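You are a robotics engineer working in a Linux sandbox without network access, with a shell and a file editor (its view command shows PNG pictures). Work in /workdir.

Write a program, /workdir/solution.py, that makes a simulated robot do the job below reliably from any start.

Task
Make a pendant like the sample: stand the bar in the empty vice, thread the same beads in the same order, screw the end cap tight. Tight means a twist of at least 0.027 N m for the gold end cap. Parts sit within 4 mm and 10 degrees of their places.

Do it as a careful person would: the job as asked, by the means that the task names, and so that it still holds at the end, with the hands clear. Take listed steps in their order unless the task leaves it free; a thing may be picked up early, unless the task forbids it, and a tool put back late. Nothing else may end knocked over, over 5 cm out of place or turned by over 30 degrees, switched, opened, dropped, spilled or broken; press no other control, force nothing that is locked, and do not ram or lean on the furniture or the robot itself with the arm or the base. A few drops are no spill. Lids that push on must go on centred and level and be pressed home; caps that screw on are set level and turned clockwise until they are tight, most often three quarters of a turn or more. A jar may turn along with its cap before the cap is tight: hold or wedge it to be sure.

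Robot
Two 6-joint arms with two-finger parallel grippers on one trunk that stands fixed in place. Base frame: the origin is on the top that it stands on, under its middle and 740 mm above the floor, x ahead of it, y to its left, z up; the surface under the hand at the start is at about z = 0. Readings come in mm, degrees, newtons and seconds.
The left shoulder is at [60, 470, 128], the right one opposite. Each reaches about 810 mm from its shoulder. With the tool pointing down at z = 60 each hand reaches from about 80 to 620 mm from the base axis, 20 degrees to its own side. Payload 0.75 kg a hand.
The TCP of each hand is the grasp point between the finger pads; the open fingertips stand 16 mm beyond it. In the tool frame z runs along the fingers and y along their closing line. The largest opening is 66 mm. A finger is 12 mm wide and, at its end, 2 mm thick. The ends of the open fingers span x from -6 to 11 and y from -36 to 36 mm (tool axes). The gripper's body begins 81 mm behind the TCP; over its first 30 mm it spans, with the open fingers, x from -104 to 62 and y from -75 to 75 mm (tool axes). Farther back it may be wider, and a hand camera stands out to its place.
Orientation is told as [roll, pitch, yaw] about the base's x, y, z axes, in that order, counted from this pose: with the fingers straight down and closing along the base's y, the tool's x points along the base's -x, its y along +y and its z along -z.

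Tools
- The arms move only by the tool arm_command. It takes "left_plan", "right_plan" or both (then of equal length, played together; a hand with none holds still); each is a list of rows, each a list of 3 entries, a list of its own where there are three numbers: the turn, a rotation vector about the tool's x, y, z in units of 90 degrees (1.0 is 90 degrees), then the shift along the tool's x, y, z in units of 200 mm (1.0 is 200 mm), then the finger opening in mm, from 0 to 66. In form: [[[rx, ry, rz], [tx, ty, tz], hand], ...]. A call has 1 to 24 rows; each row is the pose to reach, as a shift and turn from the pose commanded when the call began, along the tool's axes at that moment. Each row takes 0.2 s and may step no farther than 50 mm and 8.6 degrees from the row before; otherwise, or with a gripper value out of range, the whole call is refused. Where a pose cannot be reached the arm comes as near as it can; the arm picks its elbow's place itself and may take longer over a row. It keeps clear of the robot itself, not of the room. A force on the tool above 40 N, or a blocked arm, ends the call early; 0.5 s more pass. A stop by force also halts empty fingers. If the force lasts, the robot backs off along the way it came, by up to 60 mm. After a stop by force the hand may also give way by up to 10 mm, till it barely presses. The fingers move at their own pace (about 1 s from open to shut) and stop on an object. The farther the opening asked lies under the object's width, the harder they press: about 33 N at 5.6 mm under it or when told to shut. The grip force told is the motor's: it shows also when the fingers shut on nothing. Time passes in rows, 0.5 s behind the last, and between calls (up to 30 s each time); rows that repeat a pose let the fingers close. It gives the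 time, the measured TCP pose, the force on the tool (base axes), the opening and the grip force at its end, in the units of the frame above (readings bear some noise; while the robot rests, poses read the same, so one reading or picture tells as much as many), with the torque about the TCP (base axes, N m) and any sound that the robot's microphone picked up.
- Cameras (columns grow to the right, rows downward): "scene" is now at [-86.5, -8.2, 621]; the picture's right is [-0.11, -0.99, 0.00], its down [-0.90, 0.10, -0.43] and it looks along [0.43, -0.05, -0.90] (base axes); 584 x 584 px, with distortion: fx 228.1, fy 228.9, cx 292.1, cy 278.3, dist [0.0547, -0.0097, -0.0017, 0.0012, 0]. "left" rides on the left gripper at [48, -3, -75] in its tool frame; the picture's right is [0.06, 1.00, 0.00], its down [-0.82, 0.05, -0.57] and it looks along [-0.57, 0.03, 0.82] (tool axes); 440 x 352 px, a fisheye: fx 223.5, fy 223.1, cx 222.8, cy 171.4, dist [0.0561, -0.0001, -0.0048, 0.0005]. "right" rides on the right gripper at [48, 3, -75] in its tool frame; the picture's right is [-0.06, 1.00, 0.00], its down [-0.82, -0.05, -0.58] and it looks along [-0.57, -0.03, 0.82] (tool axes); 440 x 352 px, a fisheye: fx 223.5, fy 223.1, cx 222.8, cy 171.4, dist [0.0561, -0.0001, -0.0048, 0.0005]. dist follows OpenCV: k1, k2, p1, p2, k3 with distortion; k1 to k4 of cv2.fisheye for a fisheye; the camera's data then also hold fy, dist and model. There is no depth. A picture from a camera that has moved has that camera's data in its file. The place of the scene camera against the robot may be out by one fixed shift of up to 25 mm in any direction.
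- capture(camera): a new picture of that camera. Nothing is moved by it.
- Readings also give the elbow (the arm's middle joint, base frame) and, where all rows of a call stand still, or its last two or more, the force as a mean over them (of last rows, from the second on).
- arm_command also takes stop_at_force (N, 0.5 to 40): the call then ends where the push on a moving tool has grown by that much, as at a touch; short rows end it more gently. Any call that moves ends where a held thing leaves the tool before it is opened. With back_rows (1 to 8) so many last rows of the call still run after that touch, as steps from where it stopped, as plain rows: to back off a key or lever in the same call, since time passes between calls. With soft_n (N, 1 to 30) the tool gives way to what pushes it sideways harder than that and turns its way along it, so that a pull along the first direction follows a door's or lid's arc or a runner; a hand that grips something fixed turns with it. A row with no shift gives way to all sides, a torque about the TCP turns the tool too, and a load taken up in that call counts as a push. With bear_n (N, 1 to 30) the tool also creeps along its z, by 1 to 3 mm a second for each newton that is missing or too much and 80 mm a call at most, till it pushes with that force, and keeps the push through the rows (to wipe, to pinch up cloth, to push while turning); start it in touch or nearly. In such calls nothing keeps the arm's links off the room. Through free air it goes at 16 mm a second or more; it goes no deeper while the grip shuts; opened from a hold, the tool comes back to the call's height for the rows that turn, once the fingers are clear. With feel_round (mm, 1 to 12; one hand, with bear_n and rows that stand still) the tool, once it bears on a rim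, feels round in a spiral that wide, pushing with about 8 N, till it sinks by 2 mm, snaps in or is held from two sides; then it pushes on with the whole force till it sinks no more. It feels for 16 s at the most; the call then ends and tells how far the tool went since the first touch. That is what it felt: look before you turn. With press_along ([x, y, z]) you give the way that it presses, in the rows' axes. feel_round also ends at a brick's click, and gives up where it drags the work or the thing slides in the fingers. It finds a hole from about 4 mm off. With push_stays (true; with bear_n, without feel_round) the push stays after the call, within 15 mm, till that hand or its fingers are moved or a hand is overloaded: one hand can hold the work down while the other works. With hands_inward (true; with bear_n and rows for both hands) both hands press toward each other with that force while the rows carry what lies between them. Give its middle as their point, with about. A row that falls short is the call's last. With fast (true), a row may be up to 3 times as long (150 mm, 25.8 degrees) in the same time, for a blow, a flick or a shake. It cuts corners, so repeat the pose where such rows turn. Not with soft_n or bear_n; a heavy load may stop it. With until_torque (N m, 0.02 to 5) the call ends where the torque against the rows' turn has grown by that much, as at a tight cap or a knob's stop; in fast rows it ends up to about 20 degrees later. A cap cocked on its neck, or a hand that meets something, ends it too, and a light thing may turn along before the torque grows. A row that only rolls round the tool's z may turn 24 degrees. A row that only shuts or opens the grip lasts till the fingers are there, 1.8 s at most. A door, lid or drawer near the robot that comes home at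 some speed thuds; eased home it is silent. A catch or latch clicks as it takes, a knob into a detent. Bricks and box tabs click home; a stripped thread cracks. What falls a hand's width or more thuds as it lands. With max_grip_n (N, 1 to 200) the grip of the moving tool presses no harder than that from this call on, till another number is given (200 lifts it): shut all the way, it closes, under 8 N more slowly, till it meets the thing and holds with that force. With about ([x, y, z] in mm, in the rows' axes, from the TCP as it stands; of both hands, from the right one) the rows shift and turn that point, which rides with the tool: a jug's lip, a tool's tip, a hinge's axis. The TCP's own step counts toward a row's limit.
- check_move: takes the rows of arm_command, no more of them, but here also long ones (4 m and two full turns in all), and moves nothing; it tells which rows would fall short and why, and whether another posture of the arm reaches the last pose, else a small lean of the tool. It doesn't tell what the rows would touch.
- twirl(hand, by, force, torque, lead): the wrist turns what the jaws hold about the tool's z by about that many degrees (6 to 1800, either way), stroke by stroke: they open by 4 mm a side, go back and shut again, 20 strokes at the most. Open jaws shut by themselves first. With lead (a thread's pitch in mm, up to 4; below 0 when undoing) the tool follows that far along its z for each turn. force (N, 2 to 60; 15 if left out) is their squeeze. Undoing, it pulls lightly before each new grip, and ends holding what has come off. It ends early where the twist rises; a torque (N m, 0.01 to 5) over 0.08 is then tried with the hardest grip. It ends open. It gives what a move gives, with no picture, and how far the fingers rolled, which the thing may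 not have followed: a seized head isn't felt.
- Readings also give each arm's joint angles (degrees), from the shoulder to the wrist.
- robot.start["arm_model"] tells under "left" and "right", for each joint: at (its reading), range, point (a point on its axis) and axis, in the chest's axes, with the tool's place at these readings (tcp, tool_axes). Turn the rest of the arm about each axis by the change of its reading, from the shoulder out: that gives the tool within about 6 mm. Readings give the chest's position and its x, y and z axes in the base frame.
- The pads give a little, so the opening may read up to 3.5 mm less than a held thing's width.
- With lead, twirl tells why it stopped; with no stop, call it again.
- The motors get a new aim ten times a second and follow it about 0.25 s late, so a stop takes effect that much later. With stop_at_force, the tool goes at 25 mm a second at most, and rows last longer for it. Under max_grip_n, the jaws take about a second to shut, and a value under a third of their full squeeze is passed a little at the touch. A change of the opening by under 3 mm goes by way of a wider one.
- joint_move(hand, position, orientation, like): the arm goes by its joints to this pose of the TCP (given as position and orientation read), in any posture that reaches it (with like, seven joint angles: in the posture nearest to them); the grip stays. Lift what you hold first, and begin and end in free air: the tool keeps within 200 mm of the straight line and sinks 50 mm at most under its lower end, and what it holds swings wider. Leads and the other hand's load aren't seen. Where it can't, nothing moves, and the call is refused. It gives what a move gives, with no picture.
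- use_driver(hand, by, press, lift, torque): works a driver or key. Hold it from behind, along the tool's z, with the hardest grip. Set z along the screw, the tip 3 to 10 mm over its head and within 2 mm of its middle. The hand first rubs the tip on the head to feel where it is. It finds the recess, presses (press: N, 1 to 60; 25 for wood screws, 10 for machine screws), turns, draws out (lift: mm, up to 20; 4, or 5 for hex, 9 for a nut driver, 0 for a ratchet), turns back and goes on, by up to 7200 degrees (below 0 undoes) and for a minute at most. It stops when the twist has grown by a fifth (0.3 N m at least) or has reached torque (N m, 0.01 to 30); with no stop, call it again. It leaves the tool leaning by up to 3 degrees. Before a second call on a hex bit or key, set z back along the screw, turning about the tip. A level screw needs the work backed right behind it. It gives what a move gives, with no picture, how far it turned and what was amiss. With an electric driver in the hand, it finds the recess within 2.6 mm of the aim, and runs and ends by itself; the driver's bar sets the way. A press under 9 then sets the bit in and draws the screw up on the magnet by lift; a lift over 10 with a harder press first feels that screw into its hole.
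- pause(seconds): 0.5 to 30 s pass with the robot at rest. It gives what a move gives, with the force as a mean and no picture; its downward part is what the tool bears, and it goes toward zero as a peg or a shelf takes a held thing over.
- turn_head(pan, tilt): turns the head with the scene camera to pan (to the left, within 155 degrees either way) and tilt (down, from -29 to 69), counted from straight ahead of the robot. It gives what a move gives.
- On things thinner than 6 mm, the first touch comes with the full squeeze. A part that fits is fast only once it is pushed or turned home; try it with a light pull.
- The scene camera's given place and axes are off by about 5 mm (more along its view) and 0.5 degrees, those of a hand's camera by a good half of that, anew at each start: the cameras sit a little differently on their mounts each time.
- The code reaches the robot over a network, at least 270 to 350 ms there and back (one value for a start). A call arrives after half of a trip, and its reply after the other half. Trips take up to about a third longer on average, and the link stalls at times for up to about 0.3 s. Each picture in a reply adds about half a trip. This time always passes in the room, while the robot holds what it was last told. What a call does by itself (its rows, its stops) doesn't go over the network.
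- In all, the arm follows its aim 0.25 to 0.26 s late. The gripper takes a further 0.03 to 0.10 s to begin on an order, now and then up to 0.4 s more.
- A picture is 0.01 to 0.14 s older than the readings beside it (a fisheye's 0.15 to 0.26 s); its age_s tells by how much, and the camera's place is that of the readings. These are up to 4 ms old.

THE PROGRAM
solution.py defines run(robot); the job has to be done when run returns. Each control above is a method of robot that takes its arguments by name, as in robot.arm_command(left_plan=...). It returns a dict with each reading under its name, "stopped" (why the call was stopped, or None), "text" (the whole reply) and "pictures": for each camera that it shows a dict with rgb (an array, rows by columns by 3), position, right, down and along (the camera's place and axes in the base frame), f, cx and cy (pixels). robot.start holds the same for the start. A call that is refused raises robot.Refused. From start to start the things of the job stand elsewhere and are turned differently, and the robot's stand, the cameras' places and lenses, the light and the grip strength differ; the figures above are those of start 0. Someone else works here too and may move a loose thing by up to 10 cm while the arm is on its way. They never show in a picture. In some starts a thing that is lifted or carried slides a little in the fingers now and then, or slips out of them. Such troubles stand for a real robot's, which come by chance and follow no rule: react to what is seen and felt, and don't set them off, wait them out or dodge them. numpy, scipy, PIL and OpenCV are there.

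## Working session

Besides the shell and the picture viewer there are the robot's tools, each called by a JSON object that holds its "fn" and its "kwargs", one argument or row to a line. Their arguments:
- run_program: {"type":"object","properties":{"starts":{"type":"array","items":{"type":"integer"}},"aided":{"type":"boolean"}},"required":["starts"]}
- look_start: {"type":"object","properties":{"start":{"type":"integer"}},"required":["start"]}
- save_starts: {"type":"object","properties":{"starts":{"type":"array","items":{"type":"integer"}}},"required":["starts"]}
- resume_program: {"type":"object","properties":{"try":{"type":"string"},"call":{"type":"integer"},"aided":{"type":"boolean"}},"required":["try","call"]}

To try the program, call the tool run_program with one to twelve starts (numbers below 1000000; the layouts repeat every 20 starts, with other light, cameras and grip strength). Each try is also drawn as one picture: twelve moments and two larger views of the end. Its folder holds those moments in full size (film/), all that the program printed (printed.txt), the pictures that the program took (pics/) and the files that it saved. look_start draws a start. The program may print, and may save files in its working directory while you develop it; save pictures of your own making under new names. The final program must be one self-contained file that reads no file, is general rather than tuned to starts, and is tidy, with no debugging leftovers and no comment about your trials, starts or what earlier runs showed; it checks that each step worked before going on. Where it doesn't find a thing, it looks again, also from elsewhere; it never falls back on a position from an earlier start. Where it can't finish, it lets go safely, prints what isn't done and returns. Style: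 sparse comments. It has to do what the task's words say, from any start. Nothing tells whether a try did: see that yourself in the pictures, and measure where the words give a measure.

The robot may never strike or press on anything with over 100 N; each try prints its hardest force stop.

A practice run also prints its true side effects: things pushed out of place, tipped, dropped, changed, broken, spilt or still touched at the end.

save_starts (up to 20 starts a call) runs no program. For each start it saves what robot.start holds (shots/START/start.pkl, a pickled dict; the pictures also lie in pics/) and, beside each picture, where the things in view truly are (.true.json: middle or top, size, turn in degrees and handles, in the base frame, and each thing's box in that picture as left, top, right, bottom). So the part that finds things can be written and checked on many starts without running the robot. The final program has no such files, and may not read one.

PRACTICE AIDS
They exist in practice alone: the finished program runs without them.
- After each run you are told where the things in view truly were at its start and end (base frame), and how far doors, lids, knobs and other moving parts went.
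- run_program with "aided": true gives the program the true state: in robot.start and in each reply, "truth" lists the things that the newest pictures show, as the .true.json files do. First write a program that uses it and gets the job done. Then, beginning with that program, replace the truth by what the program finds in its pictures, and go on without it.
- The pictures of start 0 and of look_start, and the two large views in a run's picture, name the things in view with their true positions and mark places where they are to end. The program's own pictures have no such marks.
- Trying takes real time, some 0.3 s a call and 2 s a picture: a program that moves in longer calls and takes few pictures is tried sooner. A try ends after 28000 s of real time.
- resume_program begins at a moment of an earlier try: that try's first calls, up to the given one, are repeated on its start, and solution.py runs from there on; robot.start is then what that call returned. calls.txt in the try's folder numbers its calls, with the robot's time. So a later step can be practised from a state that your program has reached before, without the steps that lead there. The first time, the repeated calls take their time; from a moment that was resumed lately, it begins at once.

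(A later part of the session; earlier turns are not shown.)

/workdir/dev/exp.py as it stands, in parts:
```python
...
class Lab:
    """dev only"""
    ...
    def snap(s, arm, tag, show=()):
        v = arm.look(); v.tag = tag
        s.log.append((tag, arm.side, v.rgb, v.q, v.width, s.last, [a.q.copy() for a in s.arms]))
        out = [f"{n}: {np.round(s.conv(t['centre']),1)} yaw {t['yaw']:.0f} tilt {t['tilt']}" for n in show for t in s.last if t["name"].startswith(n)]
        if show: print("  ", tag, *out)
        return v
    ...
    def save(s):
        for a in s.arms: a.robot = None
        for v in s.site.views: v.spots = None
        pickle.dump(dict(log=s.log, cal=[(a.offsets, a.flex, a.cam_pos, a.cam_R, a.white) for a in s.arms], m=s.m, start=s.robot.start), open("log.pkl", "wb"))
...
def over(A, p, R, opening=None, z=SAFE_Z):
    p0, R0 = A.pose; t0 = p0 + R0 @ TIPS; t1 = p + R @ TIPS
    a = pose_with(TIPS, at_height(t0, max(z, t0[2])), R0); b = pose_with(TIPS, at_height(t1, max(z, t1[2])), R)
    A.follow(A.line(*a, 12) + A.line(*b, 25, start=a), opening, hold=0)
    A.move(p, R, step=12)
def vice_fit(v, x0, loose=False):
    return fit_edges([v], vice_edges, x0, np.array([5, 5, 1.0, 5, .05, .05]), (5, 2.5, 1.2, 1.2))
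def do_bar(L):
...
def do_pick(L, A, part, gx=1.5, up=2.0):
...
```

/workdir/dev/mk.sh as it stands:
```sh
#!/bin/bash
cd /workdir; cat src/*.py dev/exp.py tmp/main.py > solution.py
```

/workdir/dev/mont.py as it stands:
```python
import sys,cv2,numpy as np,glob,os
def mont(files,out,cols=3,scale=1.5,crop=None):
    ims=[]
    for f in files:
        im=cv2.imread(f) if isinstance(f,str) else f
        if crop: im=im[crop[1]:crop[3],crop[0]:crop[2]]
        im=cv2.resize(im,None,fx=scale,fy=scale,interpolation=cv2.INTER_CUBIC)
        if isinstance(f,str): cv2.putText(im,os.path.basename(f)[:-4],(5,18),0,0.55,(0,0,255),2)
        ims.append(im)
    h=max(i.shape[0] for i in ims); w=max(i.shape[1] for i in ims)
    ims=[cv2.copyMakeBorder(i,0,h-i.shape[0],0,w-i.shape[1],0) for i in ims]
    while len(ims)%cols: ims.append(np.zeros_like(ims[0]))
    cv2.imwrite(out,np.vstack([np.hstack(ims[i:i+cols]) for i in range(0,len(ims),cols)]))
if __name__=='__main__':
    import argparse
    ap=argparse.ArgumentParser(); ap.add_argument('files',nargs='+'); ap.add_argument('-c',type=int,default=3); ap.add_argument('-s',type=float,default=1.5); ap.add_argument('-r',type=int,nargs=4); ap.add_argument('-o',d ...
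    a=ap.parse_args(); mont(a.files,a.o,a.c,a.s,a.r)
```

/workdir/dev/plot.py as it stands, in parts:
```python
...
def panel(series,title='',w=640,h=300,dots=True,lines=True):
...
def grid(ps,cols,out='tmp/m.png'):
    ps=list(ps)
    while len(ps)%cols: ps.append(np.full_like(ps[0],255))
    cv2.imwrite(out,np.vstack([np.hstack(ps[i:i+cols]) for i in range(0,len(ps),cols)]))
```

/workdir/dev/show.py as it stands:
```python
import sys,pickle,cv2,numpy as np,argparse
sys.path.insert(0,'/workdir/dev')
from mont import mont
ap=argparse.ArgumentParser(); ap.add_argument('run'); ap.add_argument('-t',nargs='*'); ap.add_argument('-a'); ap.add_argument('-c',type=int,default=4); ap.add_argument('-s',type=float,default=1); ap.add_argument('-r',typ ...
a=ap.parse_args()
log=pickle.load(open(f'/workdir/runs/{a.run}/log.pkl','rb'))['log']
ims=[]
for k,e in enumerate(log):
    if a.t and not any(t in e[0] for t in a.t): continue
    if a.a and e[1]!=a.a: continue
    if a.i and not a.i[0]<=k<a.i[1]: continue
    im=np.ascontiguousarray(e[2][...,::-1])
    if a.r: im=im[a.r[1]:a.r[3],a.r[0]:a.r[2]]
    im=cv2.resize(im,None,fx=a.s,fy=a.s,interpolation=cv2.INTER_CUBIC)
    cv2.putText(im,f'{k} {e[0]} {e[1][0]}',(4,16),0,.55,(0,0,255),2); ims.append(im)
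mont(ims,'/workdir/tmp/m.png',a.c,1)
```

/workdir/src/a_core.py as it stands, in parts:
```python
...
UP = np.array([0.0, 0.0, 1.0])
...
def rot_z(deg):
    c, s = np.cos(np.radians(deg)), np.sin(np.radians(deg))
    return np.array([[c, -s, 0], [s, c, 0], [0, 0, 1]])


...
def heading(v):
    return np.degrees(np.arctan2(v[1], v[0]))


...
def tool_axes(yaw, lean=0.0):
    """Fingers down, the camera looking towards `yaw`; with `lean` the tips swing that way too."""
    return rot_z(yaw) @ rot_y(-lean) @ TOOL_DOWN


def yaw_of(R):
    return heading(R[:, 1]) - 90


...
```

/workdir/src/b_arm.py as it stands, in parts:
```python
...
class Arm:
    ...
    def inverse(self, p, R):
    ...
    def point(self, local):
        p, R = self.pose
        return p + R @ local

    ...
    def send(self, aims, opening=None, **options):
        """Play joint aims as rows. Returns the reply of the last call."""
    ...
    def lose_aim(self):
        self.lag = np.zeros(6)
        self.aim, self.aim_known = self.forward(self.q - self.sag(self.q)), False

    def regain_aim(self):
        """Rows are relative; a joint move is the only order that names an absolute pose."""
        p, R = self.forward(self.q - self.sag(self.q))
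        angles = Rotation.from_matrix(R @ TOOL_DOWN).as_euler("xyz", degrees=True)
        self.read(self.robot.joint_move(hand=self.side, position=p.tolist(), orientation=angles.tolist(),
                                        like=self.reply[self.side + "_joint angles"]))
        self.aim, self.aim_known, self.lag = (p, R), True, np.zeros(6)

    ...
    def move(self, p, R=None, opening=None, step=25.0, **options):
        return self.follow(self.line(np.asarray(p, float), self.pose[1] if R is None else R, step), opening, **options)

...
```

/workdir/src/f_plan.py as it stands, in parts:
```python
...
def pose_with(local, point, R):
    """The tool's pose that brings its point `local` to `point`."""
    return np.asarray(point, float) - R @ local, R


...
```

View /workdir/tmp/m.png

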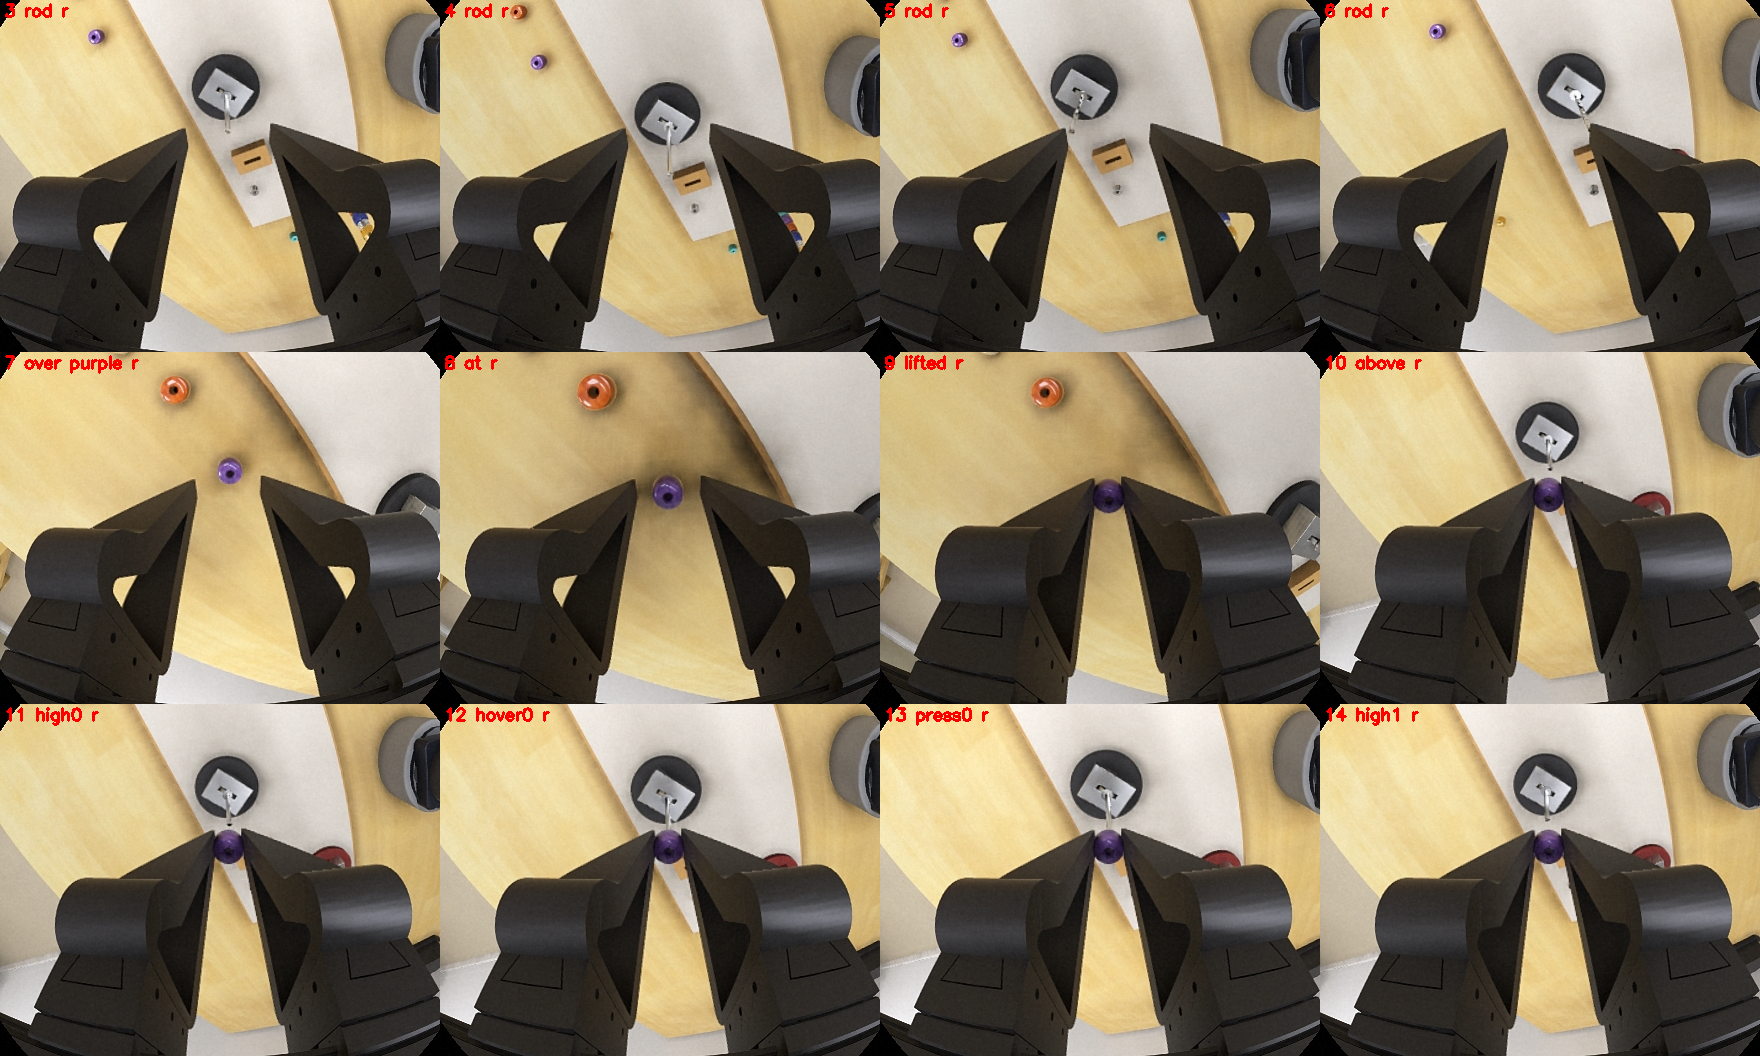

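```bash
cd /workdir && ls runs | tr '\n' ' '; for r in runs/011* runs/012* runs/013*; do echo; echo == $r; wc -l $r/printed.txt; head -c 1800 $r/printed.txt; done; tail -5 runs/015_start8/calls.txt | cut -c1-400
```

```text
002_start1 003_start0 004_start1 004_start6 005_start10 005_start12 005_start2 006_start0 006_start1 006_start12 006_start6 007_start1 007_start6 008_start1 009_start0 009_start1 009_start2 009_start3 009_start4 009_start5 009_start6 009_start7 009_start8 009_start9 010_start10 010_start11 010_start12 010_start13 010_start14 010_start15 010_start16 010_start17 010_start18 010_start19 011_start8 012_start1 012_start6 013_start1 014_start8 015_start8 
== runs/011_start8
33 runs/011_start8/printed.txt
bar [226.34809112  33.25587745  57.        ] -179.9878655806395 vice [222.36949782 -39.63602638  24.        ] 124.01213441936049
at tip [226.2  32.   51.1] w 30.0 g 0.1 F [2.9, 7.6, 1.5]  
shut tip [226.5  31.8  49.6] w 1.6 g 33.2 F [0.6, 0.6, -0.5]  
   shut pendant: [226.3  33.3  57. ] yaw -180 tilt 2
lift tip [226.5  32.5  71.2] w 1.6 g 32.8 F [0.3, -0.9, -4.7]  
   lift pendant: [226.3  34.3  79. ] yaw 180 tilt 2
   carry pendant: [216.4 -36.6 115. ] yaw 125 tilt 2 bead vice: [222.4 -39.6  24. ] yaw 124 tilt 0
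hover tip [222.4 -39.2  79.9] w 1.6 g 33.0 F [-1.4, -3.0, -0.4]  
   hover pendant: [224.4 -37.6  87. ] yaw 124 tilt 3 bead vice: [222.4 -39.6  24. ] yaw 124 tilt 0
down tip [222.  -40.7  72.9] w 1.6 g 33.3 F [0.6, 1.0, 3.3]  
   down pendant: [224.4 -39.6  80. ] yaw 124 tilt 3 bead vice: [222.4 -39.6  24. ] yaw 124 tilt 0
feel tip [222.  -39.   68.2] w 2.0 g 33.1 F [6.4, 6.8, 9.1]  
asp_force: 0.0
left_joint angles: [47.0, 50.3, 0.0, 42.9, 30.3, 100.7, -108.6]
left_elbow: [242.9, 273.0, 274.0]
right_position: [224.2, -43.9, 85.4]
right_orientation: [-2.5, 0.0, 30.1]
right_wrist_force: [6.4, 6.8, 9.1]
right_mean force: [0.93, -0.04, 8.78]
right_wrist_torque: [0.04, -0.16, 0.11]
right_width: 2.0
right_grasp_force: 33.1
right_joint angles: [69.8, 24.1, 0.0, 83.9, -1.9, 73.6, 40.2]
right_elbow: [121.0, -303.9, 378.1]
right joints allow a turn about the tool's z of: [130.0, -210.0]
the right tool went since the first touch: [-0.5, 0.5, -3.2]
chest position: [-0.0, 0.1, 128.0]
chest axes: [[1.0, 0.0, 0.0001], [0.0, 1.0, 0.0], [-0.0001, 0.0, 1.0]]
head pan, tilt: [-13.9, 56.9]
   feel pendant: [223.4 -37.6  78. ] yaw 153 tilt 2 bead vice: [222.4 -39.6  24. ] yaw 124 tilt 0
open tip [221.6 -38.8  68.4] w 29.6 g 0.2 F [-0.8, -1.1, -0.1]  
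   open pendant: [222.4 -39.6
== runs/012_start1
0 runs/012_start1/printed.txt

== runs/012_start6
0 runs/012_start6/printed.txt

== runs/013_start1
0 runs/013_start1/printed.txt
224 325.4 s arm_command
225 325.7 s capture
226 327.6 s arm_command
227 329.5 s arm_command
228 329.7 s capture
```

```bash
cd /workdir && ls -la runs/012_start1 runs/012_start6 runs/013_start1 runs/008_start1 | grep -v png; python3 - <<'E'
import pickle,numpy as np
np.set_printoptions(precision=2,suppress=True,linewidth=220)
for r in ('012_start1','013_start1'):
    D=pickle.load(open(f'runs/{r}/log.pkl','rb'))
    print(type(D), len(D))
    x=D if not isinstance(D,dict) else D['log']
    print(str(x[0])[:600]); print(str(x[1])[:600])
E
cat dev/plot.py
```

```text
runs/008_start1:
total 1116
drwxr-xr-x  4 agent agent   4096 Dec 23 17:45 .
drwxr-xr-x 42 agent agent   4096 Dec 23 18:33 ..
-rw-r--r--  1 agent agent   9074 Jan  1  1970 calls.txt
drwxr-xr-x  2 agent agent   4096 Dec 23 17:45 film
-rw-r--r--  1 agent agent 174570 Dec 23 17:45 log.pkl
drwxr-xr-x  2 agent agent   4096 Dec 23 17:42 pics
-rw-r--r--  1 agent agent      0 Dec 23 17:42 printed.txt
-rw-r--r--  1 agent agent  17101 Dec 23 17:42 solution.py

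runs/012_start1:
total 1172
drwxr-xr-x  4 agent agent    4096 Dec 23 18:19 .
drwxr-xr-x 42 agent agent    4096 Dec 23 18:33 ..
-rw-r--r--  1 agent agent   11966 Jan  1  1970 calls.txt
drwxr-xr-x  2 agent agent    4096 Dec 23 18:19 film
-rw-r--r--  1 agent agent  134540 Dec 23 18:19 log.pkl
drwxr-xr-x  2 agent agent    4096 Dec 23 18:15 pics
-rw-r--r--  1 agent agent       0 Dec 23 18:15 printed.txt
-rw-r--r--  1 agent agent   17957 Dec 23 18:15 solution.py

runs/012_start6:
total 1160
drwxr-xr-x  4 agent agent    4096 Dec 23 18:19 .
drwxr-xr-x 42 agent agent    4096 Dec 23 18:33 ..
-rw-r--r--  1 agent agent   11966 Jan  1  1970 calls.txt
drwxr-xr-x  2 agent agent    4096 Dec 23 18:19 film
-rw-r--r--  1 agent agent  134540 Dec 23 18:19 log.pkl
drwxr-xr-x  2 agent agent    4096 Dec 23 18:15 pics
-rw-r--r--  1 agent agent       0 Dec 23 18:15 printed.txt
-rw-r--r--  1 agent agent   17957 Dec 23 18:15 solution.py

runs/013_start1:
total 1036
drwxr-xr-x  4 agent agent   4096 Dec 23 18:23 .
drwxr-xr-x 42 agent agent   4096 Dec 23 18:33 ..
-rw-r--r--  1 agent agent   3782 Jan  1  1970 calls.txt
drwxr-xr-x  2 agent agent   4096 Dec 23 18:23 film
-rw-r--r--  1 agent agent  56794 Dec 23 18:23 log.pkl
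drwxr-xr-x  2 agent agent   4096 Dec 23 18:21 pics
-rw-r--r--  1 agent agent      0 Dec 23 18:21 printed.txt
-rw-r--r--  1 agent agent  17444 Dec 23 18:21 solution.py
<class 'list'> 480
(0, 0, array([0.08, 0.52, 0.03]), 10.2, array([ 68.4 ,  33.32,  59.45,  -0.07,  86.61, -45.5 ]), array([ 68.66,  33.53,  59.84,  -0.07,  86.55, -45.44]), array([ 0.01,  0.07, -0.12]))
(0, 1, array([-0.13,  0.64,  0.13]), 11.2, array([ 68.69,  33.06,  58.72,  -0.07,  86.61, -45.5 ]), array([ 68.66,  33.58,  59.78,  -0.14,  86.63, -45.43]), array([ 0.04,  0.07, -0.13]))
<class 'list'> 160
((0, 0.05, 1), array([ 0.05, -0.  ,  0.  ,  0.  ,  0.  ,  0.  ]), array([67.69, 28.57, 66.31,  0.06, 84.81,  7.49]), array([229. , -57. , 171.5]), [67.7, 17.4, 0.0, 77.5, 0.1, 84.9, 7.4], [-0.5, -2.6, -0.7], [-0.05, -0.06, -0.05])
((0, 0.05, 1), array([-0.05,  0.  ,  0.  ,  0.  ,  0.  ,  0.  ]), array([67.7 , 28.62, 66.24,  0.07, 84.93,  7.49]), array([228.9, -57.1, 171.5]), [67.7, 17.4, 0.0, 77.5, 0.1, 84.9, 7.4], [-2.6, -4.1, -1.7], [0.1, -0.1, -0.12])
import numpy as np, cv2
COL=[(200,0,0),(0,0,220),(0,150,0),(0,140,230),(180,0,180),(140,140,0),(0,0,0),(120,120,120)]
def panel(series,title='',w=640,h=300,dots=True,lines=True):
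    im=np.full((h,w,3),255,np.uint8)
    S=[(np.arange(len(s)),np.asarray(s,float)) if not isinstance(s,tuple) else (np.asarray(s[0],float),np.asarray(s[1],float)) for s in series]
    x0=min(np.nanmin(x) for x,y in S);x1=max(np.nanmax(x) for x,y in S);y0=min(np.nanmin(y) for x,y in S);y1=max(np.nanmax(y) for x,y in S)
    if y1-y0<1e-9:y1+=1
    X=lambda x:55+(x-x0)/(x1-x0+1e-12)*(w-70); Y=lambda y:h-22-(y-y0)/(y1-y0)*(h-45)
    def ticks(a,b):
        st=10**np.floor(np.log10((b-a)/4)); st*=[m for m in (1,2,5,10) if (b-a)/(st*m)<=8][0]
        return np.arange(np.ceil(a/st)*st,b+1e-9,st)
    for t in ticks(y0,y1):
        cv2.line(im,(55,int(Y(t))),(w-10,int(Y(t))),(225,225,225)); cv2.putText(im,'%g'%round(t,4),(2,int(Y(t))+4),0,.4,(0,0,0))
    for t in ticks(x0,x1):
        cv2.line(im,(int(X(t)),20),(int(X(t)),h-20),(225,225,225)); cv2.putText(im,'%g'%round(t,4),(int(X(t))-10,h-6),0,.4,(0,0,0))
    for (x,y),c in zip(S,COL*5):
        ok=np.isfinite(y); P=np.c_[X(x[ok]),Y(y[ok])].round().astype(np.int32)
        if lines: cv2.polylines(im,[P],False,c,1,cv2.LINE_AA)
        if dots:
            for p in P: cv2.circle(im,tuple(map(int,p)),2,c,-1)
    cv2.putText(im,title,(60,14),0,.5,(0,0,0))
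    return im
def grid(ps,cols,out='tmp/m.png'):
    ps=list(ps)
    while len(ps)%cols: ps.append(np.full_like(ps[0],255))
    cv2.imwrite(out,np.vstack([np.hstack(ps[i:i+cols]) for i in range(0,len(ps),cols)]))
```

```bash
cd /workdir && sed -n '/^def run/,$p' runs/013_start1/solution.py; python3 - <<'E'
import pickle,numpy as np,sys
sys.path.insert(0,'dev')
from plot import *
np.set_printoptions(precision=2,suppress=True,linewidth=220)
D=pickle.load(open('runs/013_start1/log.pkl','rb'))
aim=np.array([d[1] for d in D]); q=np.array([d[2] for d in D]); J=np.array([d[4] for d in D])
print([d[0] for d in D][::8])
grid([panel([aim[:,j],q[:,j]-q[0,j]],f'joint {j}',w=900,h=250) for j in range(6)],2)
E
```

```text
def run(robot):
    log=[]; A=Arm(robot,'right'); B=Arm(robot,'left'); A.regain_aim(); B.regain_aim(); B.move([260,400,270],tool_axes(-20),step=40)
    A.move([230,-60,170],tool_axes(60)); base=A.inverse(*A.aim)
    robot.pause(seconds=25)
    def rec(tag): log.append((tag,A.inverse(*A.aim)-base,A.q.copy(),A.pose[0],A.reply['right_joint angles'],A.reply['right_wrist_force'],A.reply['right_wrist_torque']))
    for j in (0,1,2,4):
        for size,rows in ((.05,1),(.15,1),(.35,1),(.35,8)):
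            for k in range(8):
                a=A.inverse(*A.aim); b=base+np.eye(6)[j]*size*(1 if k%2==0 else -1)
                A.send([a+(b-a)*t for t in np.arange(1,rows+1)/rows]); rec((j,size,rows))
            A.send([base]); rec(None); A.send([base]); rec(None)
    pickle.dump(log,open('log.pkl','wb'))
[(0, 0.05, 1), None, (0, 0.15, 1), (0, 0.35, 1), (0, 0.35, 8), (1, 0.05, 1), None, (1, 0.15, 1), (1, 0.35, 1), (1, 0.35, 8), (2, 0.05, 1), None, (2, 0.15, 1), (2, 0.35, 1), (2, 0.35, 8), (4, 0.05, 1), None, (4, 0.15, 1), (4, 0.35, 1), (4, 0.35, 8)]
```

View /workdir/tmp/m.png

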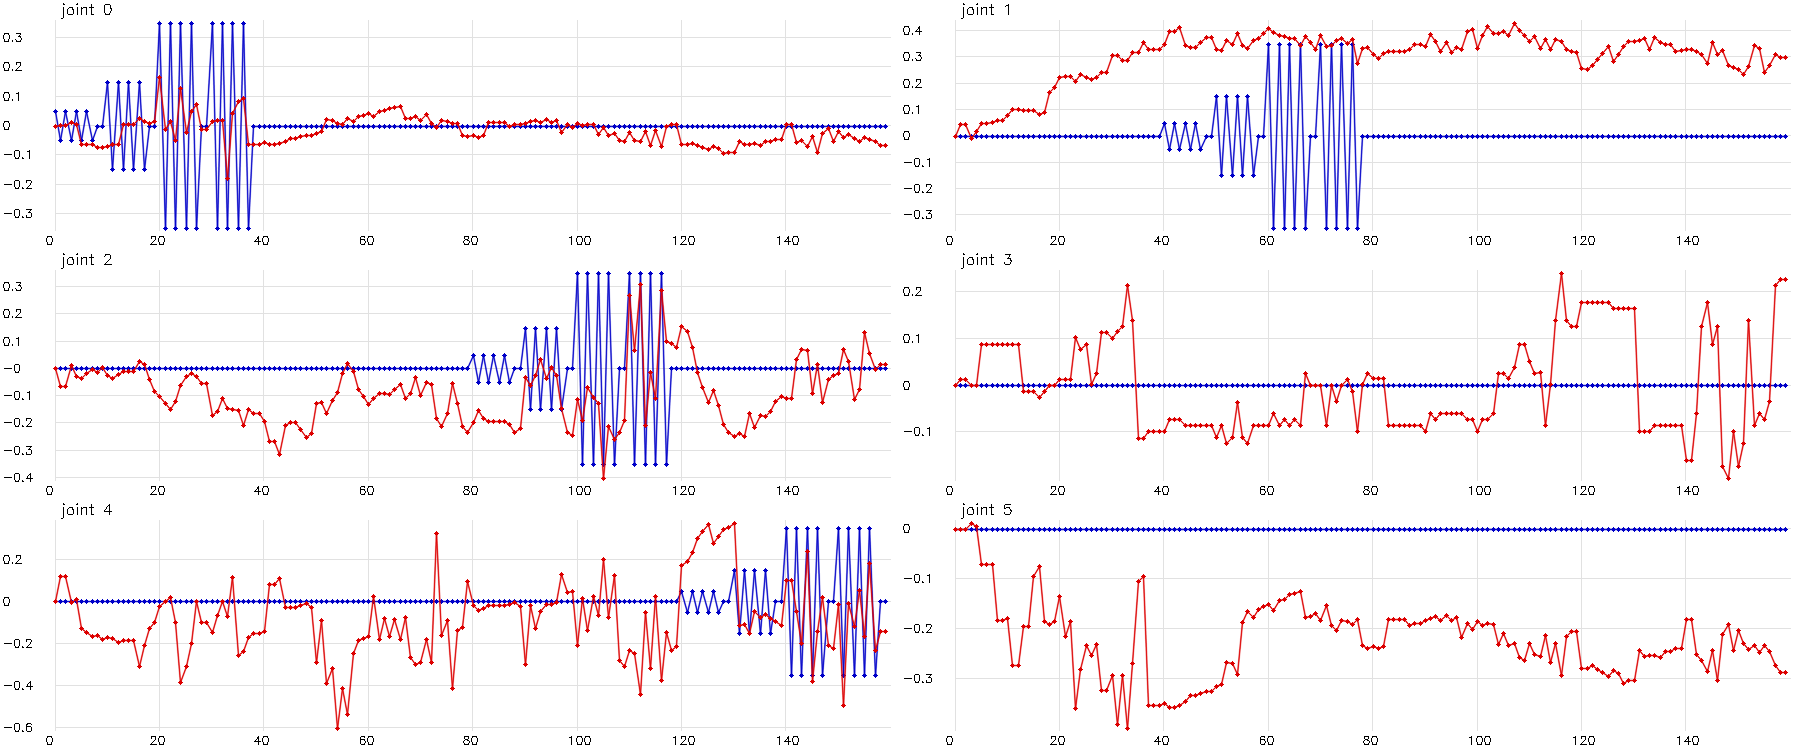

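```bash
cd /workdir && cat > tmp/main.py <<'E'
def run(robot):
    L = Lab(robot); site = L.site
    try:
        A, V = do_bar(L)
        tip = V[:3] + 73 * UP
        R = tool_axes(heading(tip - A.shoulder))
        part = [p for p in site.parts if p.kind == "purple"][0]
        foot, axis = do_pick(L, A, part); foot[1] = 0
        over(A, *pose_with(foot, tip + UP * 25, R))
        Y = rot_z(yaw_of(R))
        for k, off in enumerate([(2, 0), (-2.5, 0), (0, 2.5), (0, -2), (1.5, 1.5), (-2, -2), (0, 0), (1, -1)]):
            A.move(*pose_with(foot, tip + UP * 25, R), step=5, hold=2)
            v = L.snap(A, f"high{k}", ["pendant", "bead vice"]); V, sh = vice_fit(v, V); tip = V[:3] + 73 * UP
            def pose(z): return pose_with(foot, tip + Y @ [off[0], off[1], z], R)
            def rep(tag): print(k, off, tag, np.round(Y.T @ (A.point(foot) - tip), 1), A.reply[A.side + "_wrist_force"], A.reply["stopped"] or "", A.reply["t"], [l for l in A.reply["text"].split("\n") if "since" in l or "sound" in l or ":" not in l])
            A.move(*pose(2), step=4); rep("hover")
            A.send([A.inverse(*A.aim)] * 3, bear_n=3, feel_round=4); rep("felt"); A.lose_aim()
            L.snap(A, f"felt{k}", ["pendant", "bead vice"])
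            p, R1 = A.pose
            A.move(p + UP * (tip[2] + 8 - A.point(foot)[2]), R1, step=3); A.regain_aim()
    finally:
        L.save()
E
dev/mk.sh
```

```text
(no output)
```

{"fn": "run_program", "kwargs": {
  "starts": [8],
  "aided": true
}}

```text
start 8: the program ran to its end; ended at 401 s after 148 calls; force stops 0; side effects: pendant bead2 is still touched; picture: runs/016_start8/film.png
truly, at the start (base frame, mm): bead vice middle [215.0, -40.0, 24.0], turned 124.0 degrees; pendant bar middle [219.0, 33.0, 57.0], turned -180.0 degrees; silver spacer bead middle [297.0, -230.0, 4.0], turned 172.0 degrees; teal drum bead middle [207.0, 204.0, 6.0], turned 20.0 degrees; purple drum bead middle [301.0, -139.0, 6.0], turned 25.0 degrees; orange drum bead middle [294.0, -191.0, 6.0], turned -133.0 degrees; blue drum bead middle [46.0, -209.0, 6.0], turned 120.0 degrees; silver spacer bead middle [232.0, 81.0, 16.0], turned -39.0 degrees; gold end cap middle [367.0, 95.0, 6.0], turned 170.0 degrees; beading board middle [179.0, -40.0, 13.0], turned 90.0 degrees; sample pendant middle [140.0, 95.0, 64.0], turned 90.0 degrees; green drum bead middle [131.0, -156.0, 18.0], turned 90.0 degrees; pink drum bead middle [179.0, -200.0, 18.0], turned 90.0 degrees
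truly, at the end (base frame, mm): bead vice middle [218.0, -40.0, 24.0], turned 128.0 degrees; pendant bar middle [218.0, -41.0, 66.0], turned -52.0 degrees; silver spacer bead middle [297.0, -230.0, 4.0], turned 172.0 degrees; teal drum bead middle [207.0, 204.0, 6.0], turned 20.0 degrees; purple drum bead middle [218.0, -34.0, 117.0], turned 47.0 degrees; orange drum bead middle [294.0, -191.0, 6.0], turned -133.0 degrees; blue drum bead middle [46.0, -209.0, 6.0], turned 120.0 degrees; silver spacer bead middle [232.0, 81.0, 16.0], turned -38.0 degrees; gold end cap middle [367.0, 95.0, 6.0], turned 170.0 degrees; beading board middle [179.0, -40.0, 13.0], turned 90.0 degrees; sample pendant middle [140.0, 95.0, 64.0], turned 90.0 degrees; green drum bead middle [131.0, -156.0, 18.0], turned 90.0 degrees; pink drum bead middle [179.0, -200.0, 18.0], turned 90.0 degrees
18.5 []
1 (-2.5, 0) felt [ 2.  -1.9 -0.8] [2.6, 8.6, 11.4]  236.5 ['the right tool went since the first touch: [4.3, 2.0, -0.4]']
   felt1 pendant: [224.  -37.1  65. ] yaw -56 tilt 4 bead vice: [222.  -38.1  24. ] yaw 124 tilt 0
   high2 pendant: [224.  -37.1  66. ] yaw -56 tilt 3 bead vice: [222.  -38.1  24. ] yaw 124 tilt 0
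2 (0, 2.5) hover [0.5 1.9 1.1] [1.3, 1.3, 3.1]  244.7 []
2 (0, 2.5) felt [ 3.9  6.8 -0.1] [-3.1, -8.1, 5.9]  262.3 ['the right tool went since the first touch: [-2.9, 3.9, 0.0]']
   felt2 pendant: [222.  -35.1  65. ] yaw -56 tilt 5 bead vice: [222.  -38.1  24. ] yaw 124 tilt 0
   high3 pendant: [224.  -37.1  66. ] yaw -56 tilt 3 bead vice: [222.  -38.1  24. ] yaw 124 tilt 0
3 (0, -2) hover [ 0.7 -2.5  2.1] [0.1, 1.3, 3.6]  270.3 []
3 (0, -2) felt [  1.1  -5.3 -52.8] [-2.9, 1.1, 3.3]  291.3 ['the right tool went since the first touch: [2.9, -1.3, -52.6]']
   felt3 pendant: [229.  -38.1  66. ] yaw -55 tilt 8 bead vice: [223.  -39.1  25. ] yaw 126 tilt 1
   high4 pendant: [226.  -38.1  66. ] yaw -52 tilt 3 bead vice: [224.  -39.1  24. ] yaw 128 tilt 0
4 (1.5, 1.5) hover [1.8 2.1 1.6] [0.2, 1.2, 2.9]  303.2 []
4 (1.5, 1.5) felt [ 4.9  5.6 -0.1] [-2.2, -8.8, 6.9]  320.8 ['the right tool went since the first touch: [-2.7, 2.2, 0.1]']
   felt4 pendant: [225.  -37.1  65. ] yaw -52 tilt 4 bead vice: [225.  -39.1  24. ] yaw 128 tilt 0
   high5 pendant: [226.  -39.1  66. ] yaw -52 tilt 3 bead vice: [225.  -39.1  24. ] yaw 128 tilt 0
5 (-2, -2) hover [-2.2 -3.2  3.8] [3.7, 8.0, 2.1]  328.8 []
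5 (-2, -2) felt [ 4.7 -3.8 -0.6] [0.6, 5.6, 10.3]  346.8 ['the right tool went since the first touch: [1.9, 4.4, -0.4]']
   felt5 pendant: [227.  -36.1  65. ] yaw -52 tilt 7 bead vice: [225.  -39.1  24. ] yaw 128 tilt 0
   high6 pendant: [226.  -38.1  66. ] yaw -52 tilt 3 bead vice: [225.  -39.1  24. ] yaw 128 tilt 0
6 (0, 0) hover [ 0.5 -0.3  1.6] [0.5, 1.7, 2.9]  354.8 []
6 (0, 0) felt [-0.6  3.   0.1] [-2.4, -8.5, 6.9]  372.4 ['the right tool went since the first touch: [-3.8, -0.4, 0.0]']
   felt6 pendant: [224.  -38.1  65. ] yaw -52 tilt 2 bead vice: [225.  -39.1  24. ] yaw 128 tilt 0
   high7 pendant: [225.  -39.1  66. ] yaw -52 tilt 0 bead vice: [225.  -39.1  24. ] yaw 128 tilt 0
7 (1, -1) hover [ 1.4 -1.   1.8] [0.0, 1.1, 2.3]  380.4 []
7 (1, -1) felt [5.2 2.4 0.2] [-3.5, -8.1, 6.8]  397.8 ['the right tool went since the first touch: [-2.2, 4.2, 0.0]']
   felt7 pendant: [224.  -37.1  65. ] yaw -52 tilt 4 bead vice: [225.  -39.1  24. ] yaw 128 tilt 0
```

```bash
cd /workdir && python3 dev/show.py 015_start8 -t rod high hover1 hover2 hover3 -c 6 -s 3.2 -r 180 50 272 190 -i 3 40
```

```text
(no output)
```

View /workdir/tmp/m.png

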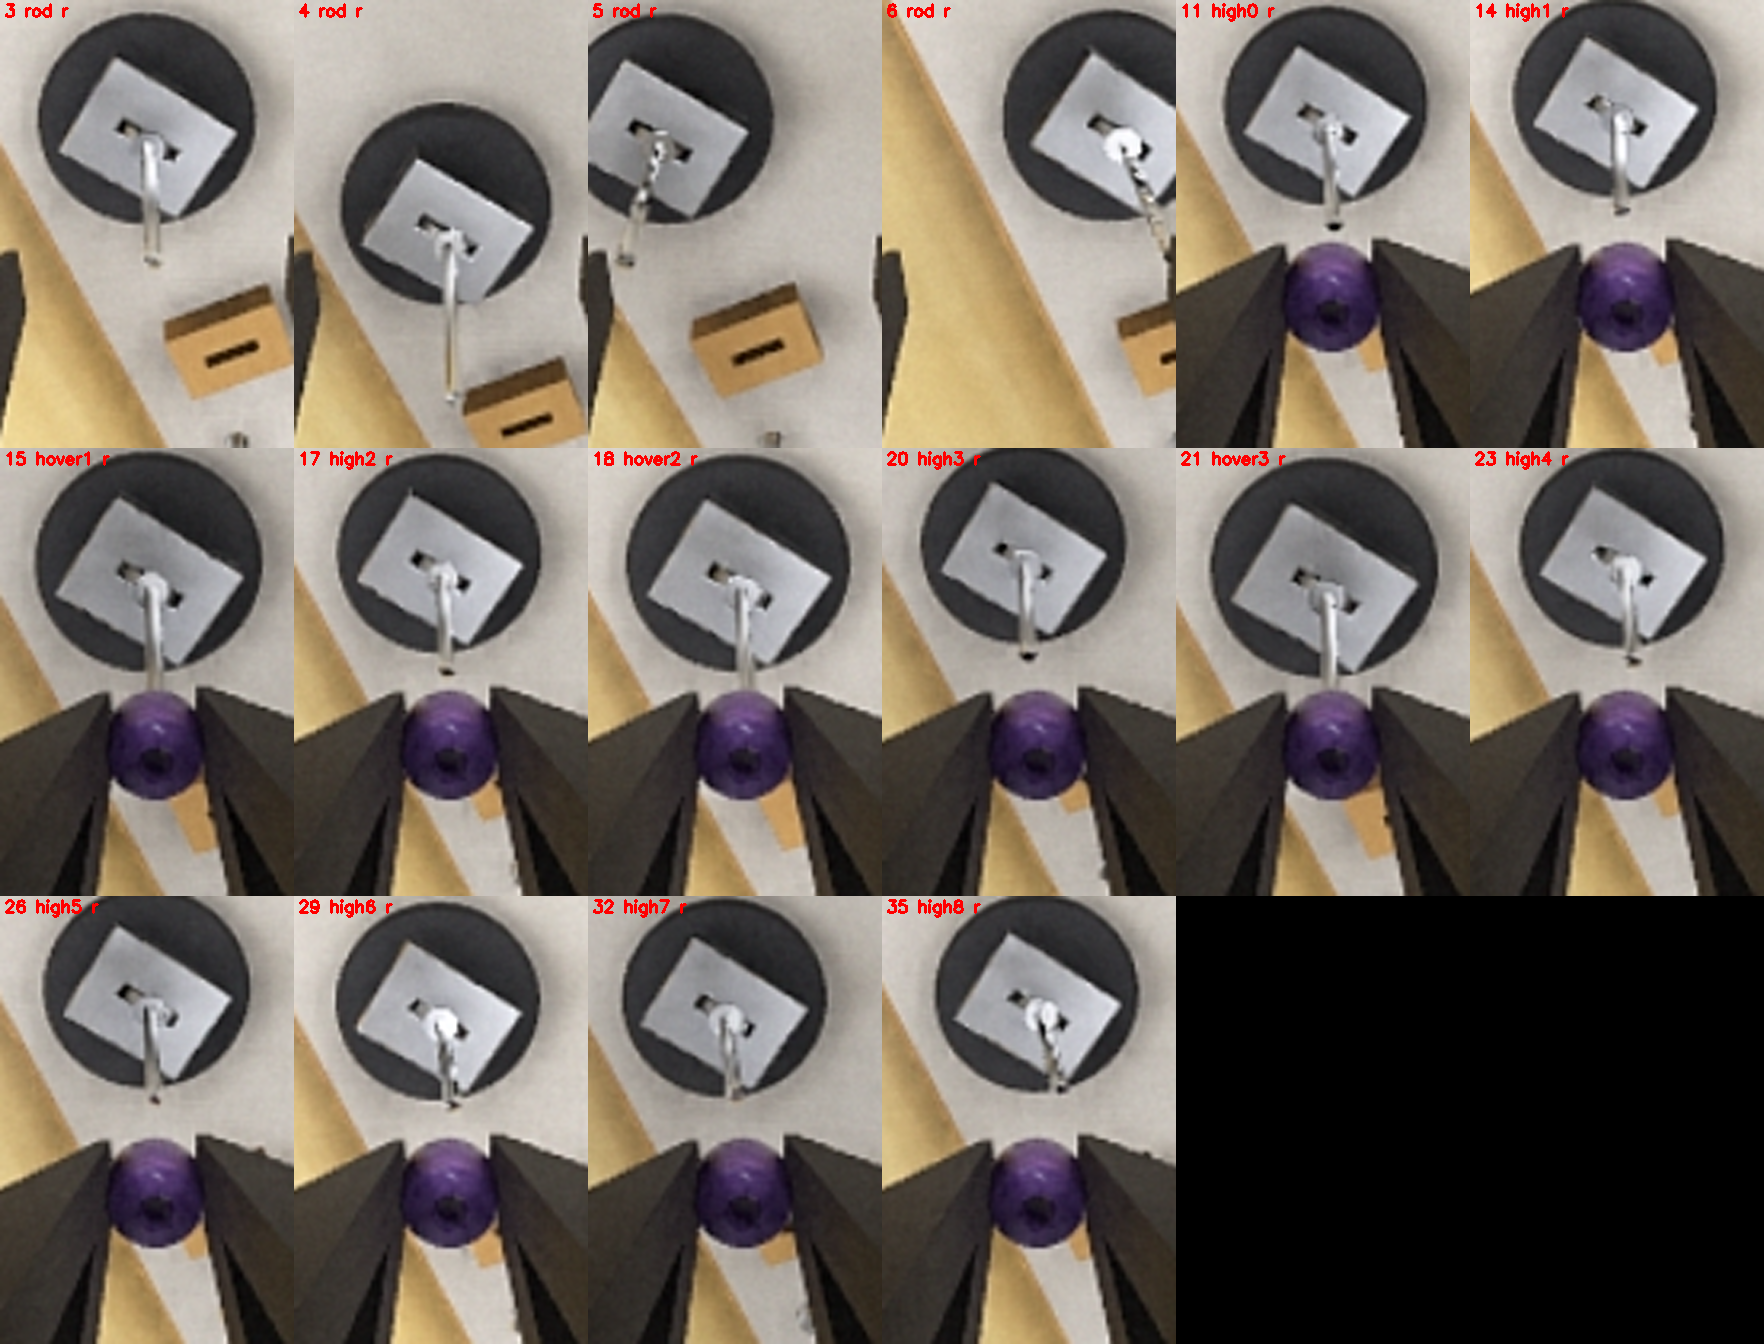

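```bash
cd /workdir && cat > tmp/main.py <<'E'
def run(robot):
    L = Lab(robot); site = L.site
    try:
        A, V = do_bar(L)
        tip = V[:3] + 73 * UP
        R = tool_axes(heading(tip - A.shoulder))
        A.move(*pose_with(np.array([32., 0, 30]), tip, R), opening=12)
        for k, loc in enumerate([(32, 0, -15), (48, 0, -25), (32, 16, -15), (32, -16, -15), (22, 0, -5), (62, 0, -25), (34, 0, 10), (16, 0, 24), (1.5, 0, 40)]):
            if k == 7: A.move(*pose_with(np.array([32., 0, 30]), tip, R))
            A.move(*pose_with(np.array(loc, float), tip, R), step=8, hold=2); L.snap(A, f"rod{k}", ["pendant"] if k == 0 else [])
        print("V", V.tolist())
    finally:
        L.save()
E
dev/mk.sh
```

```text
(no output)
```

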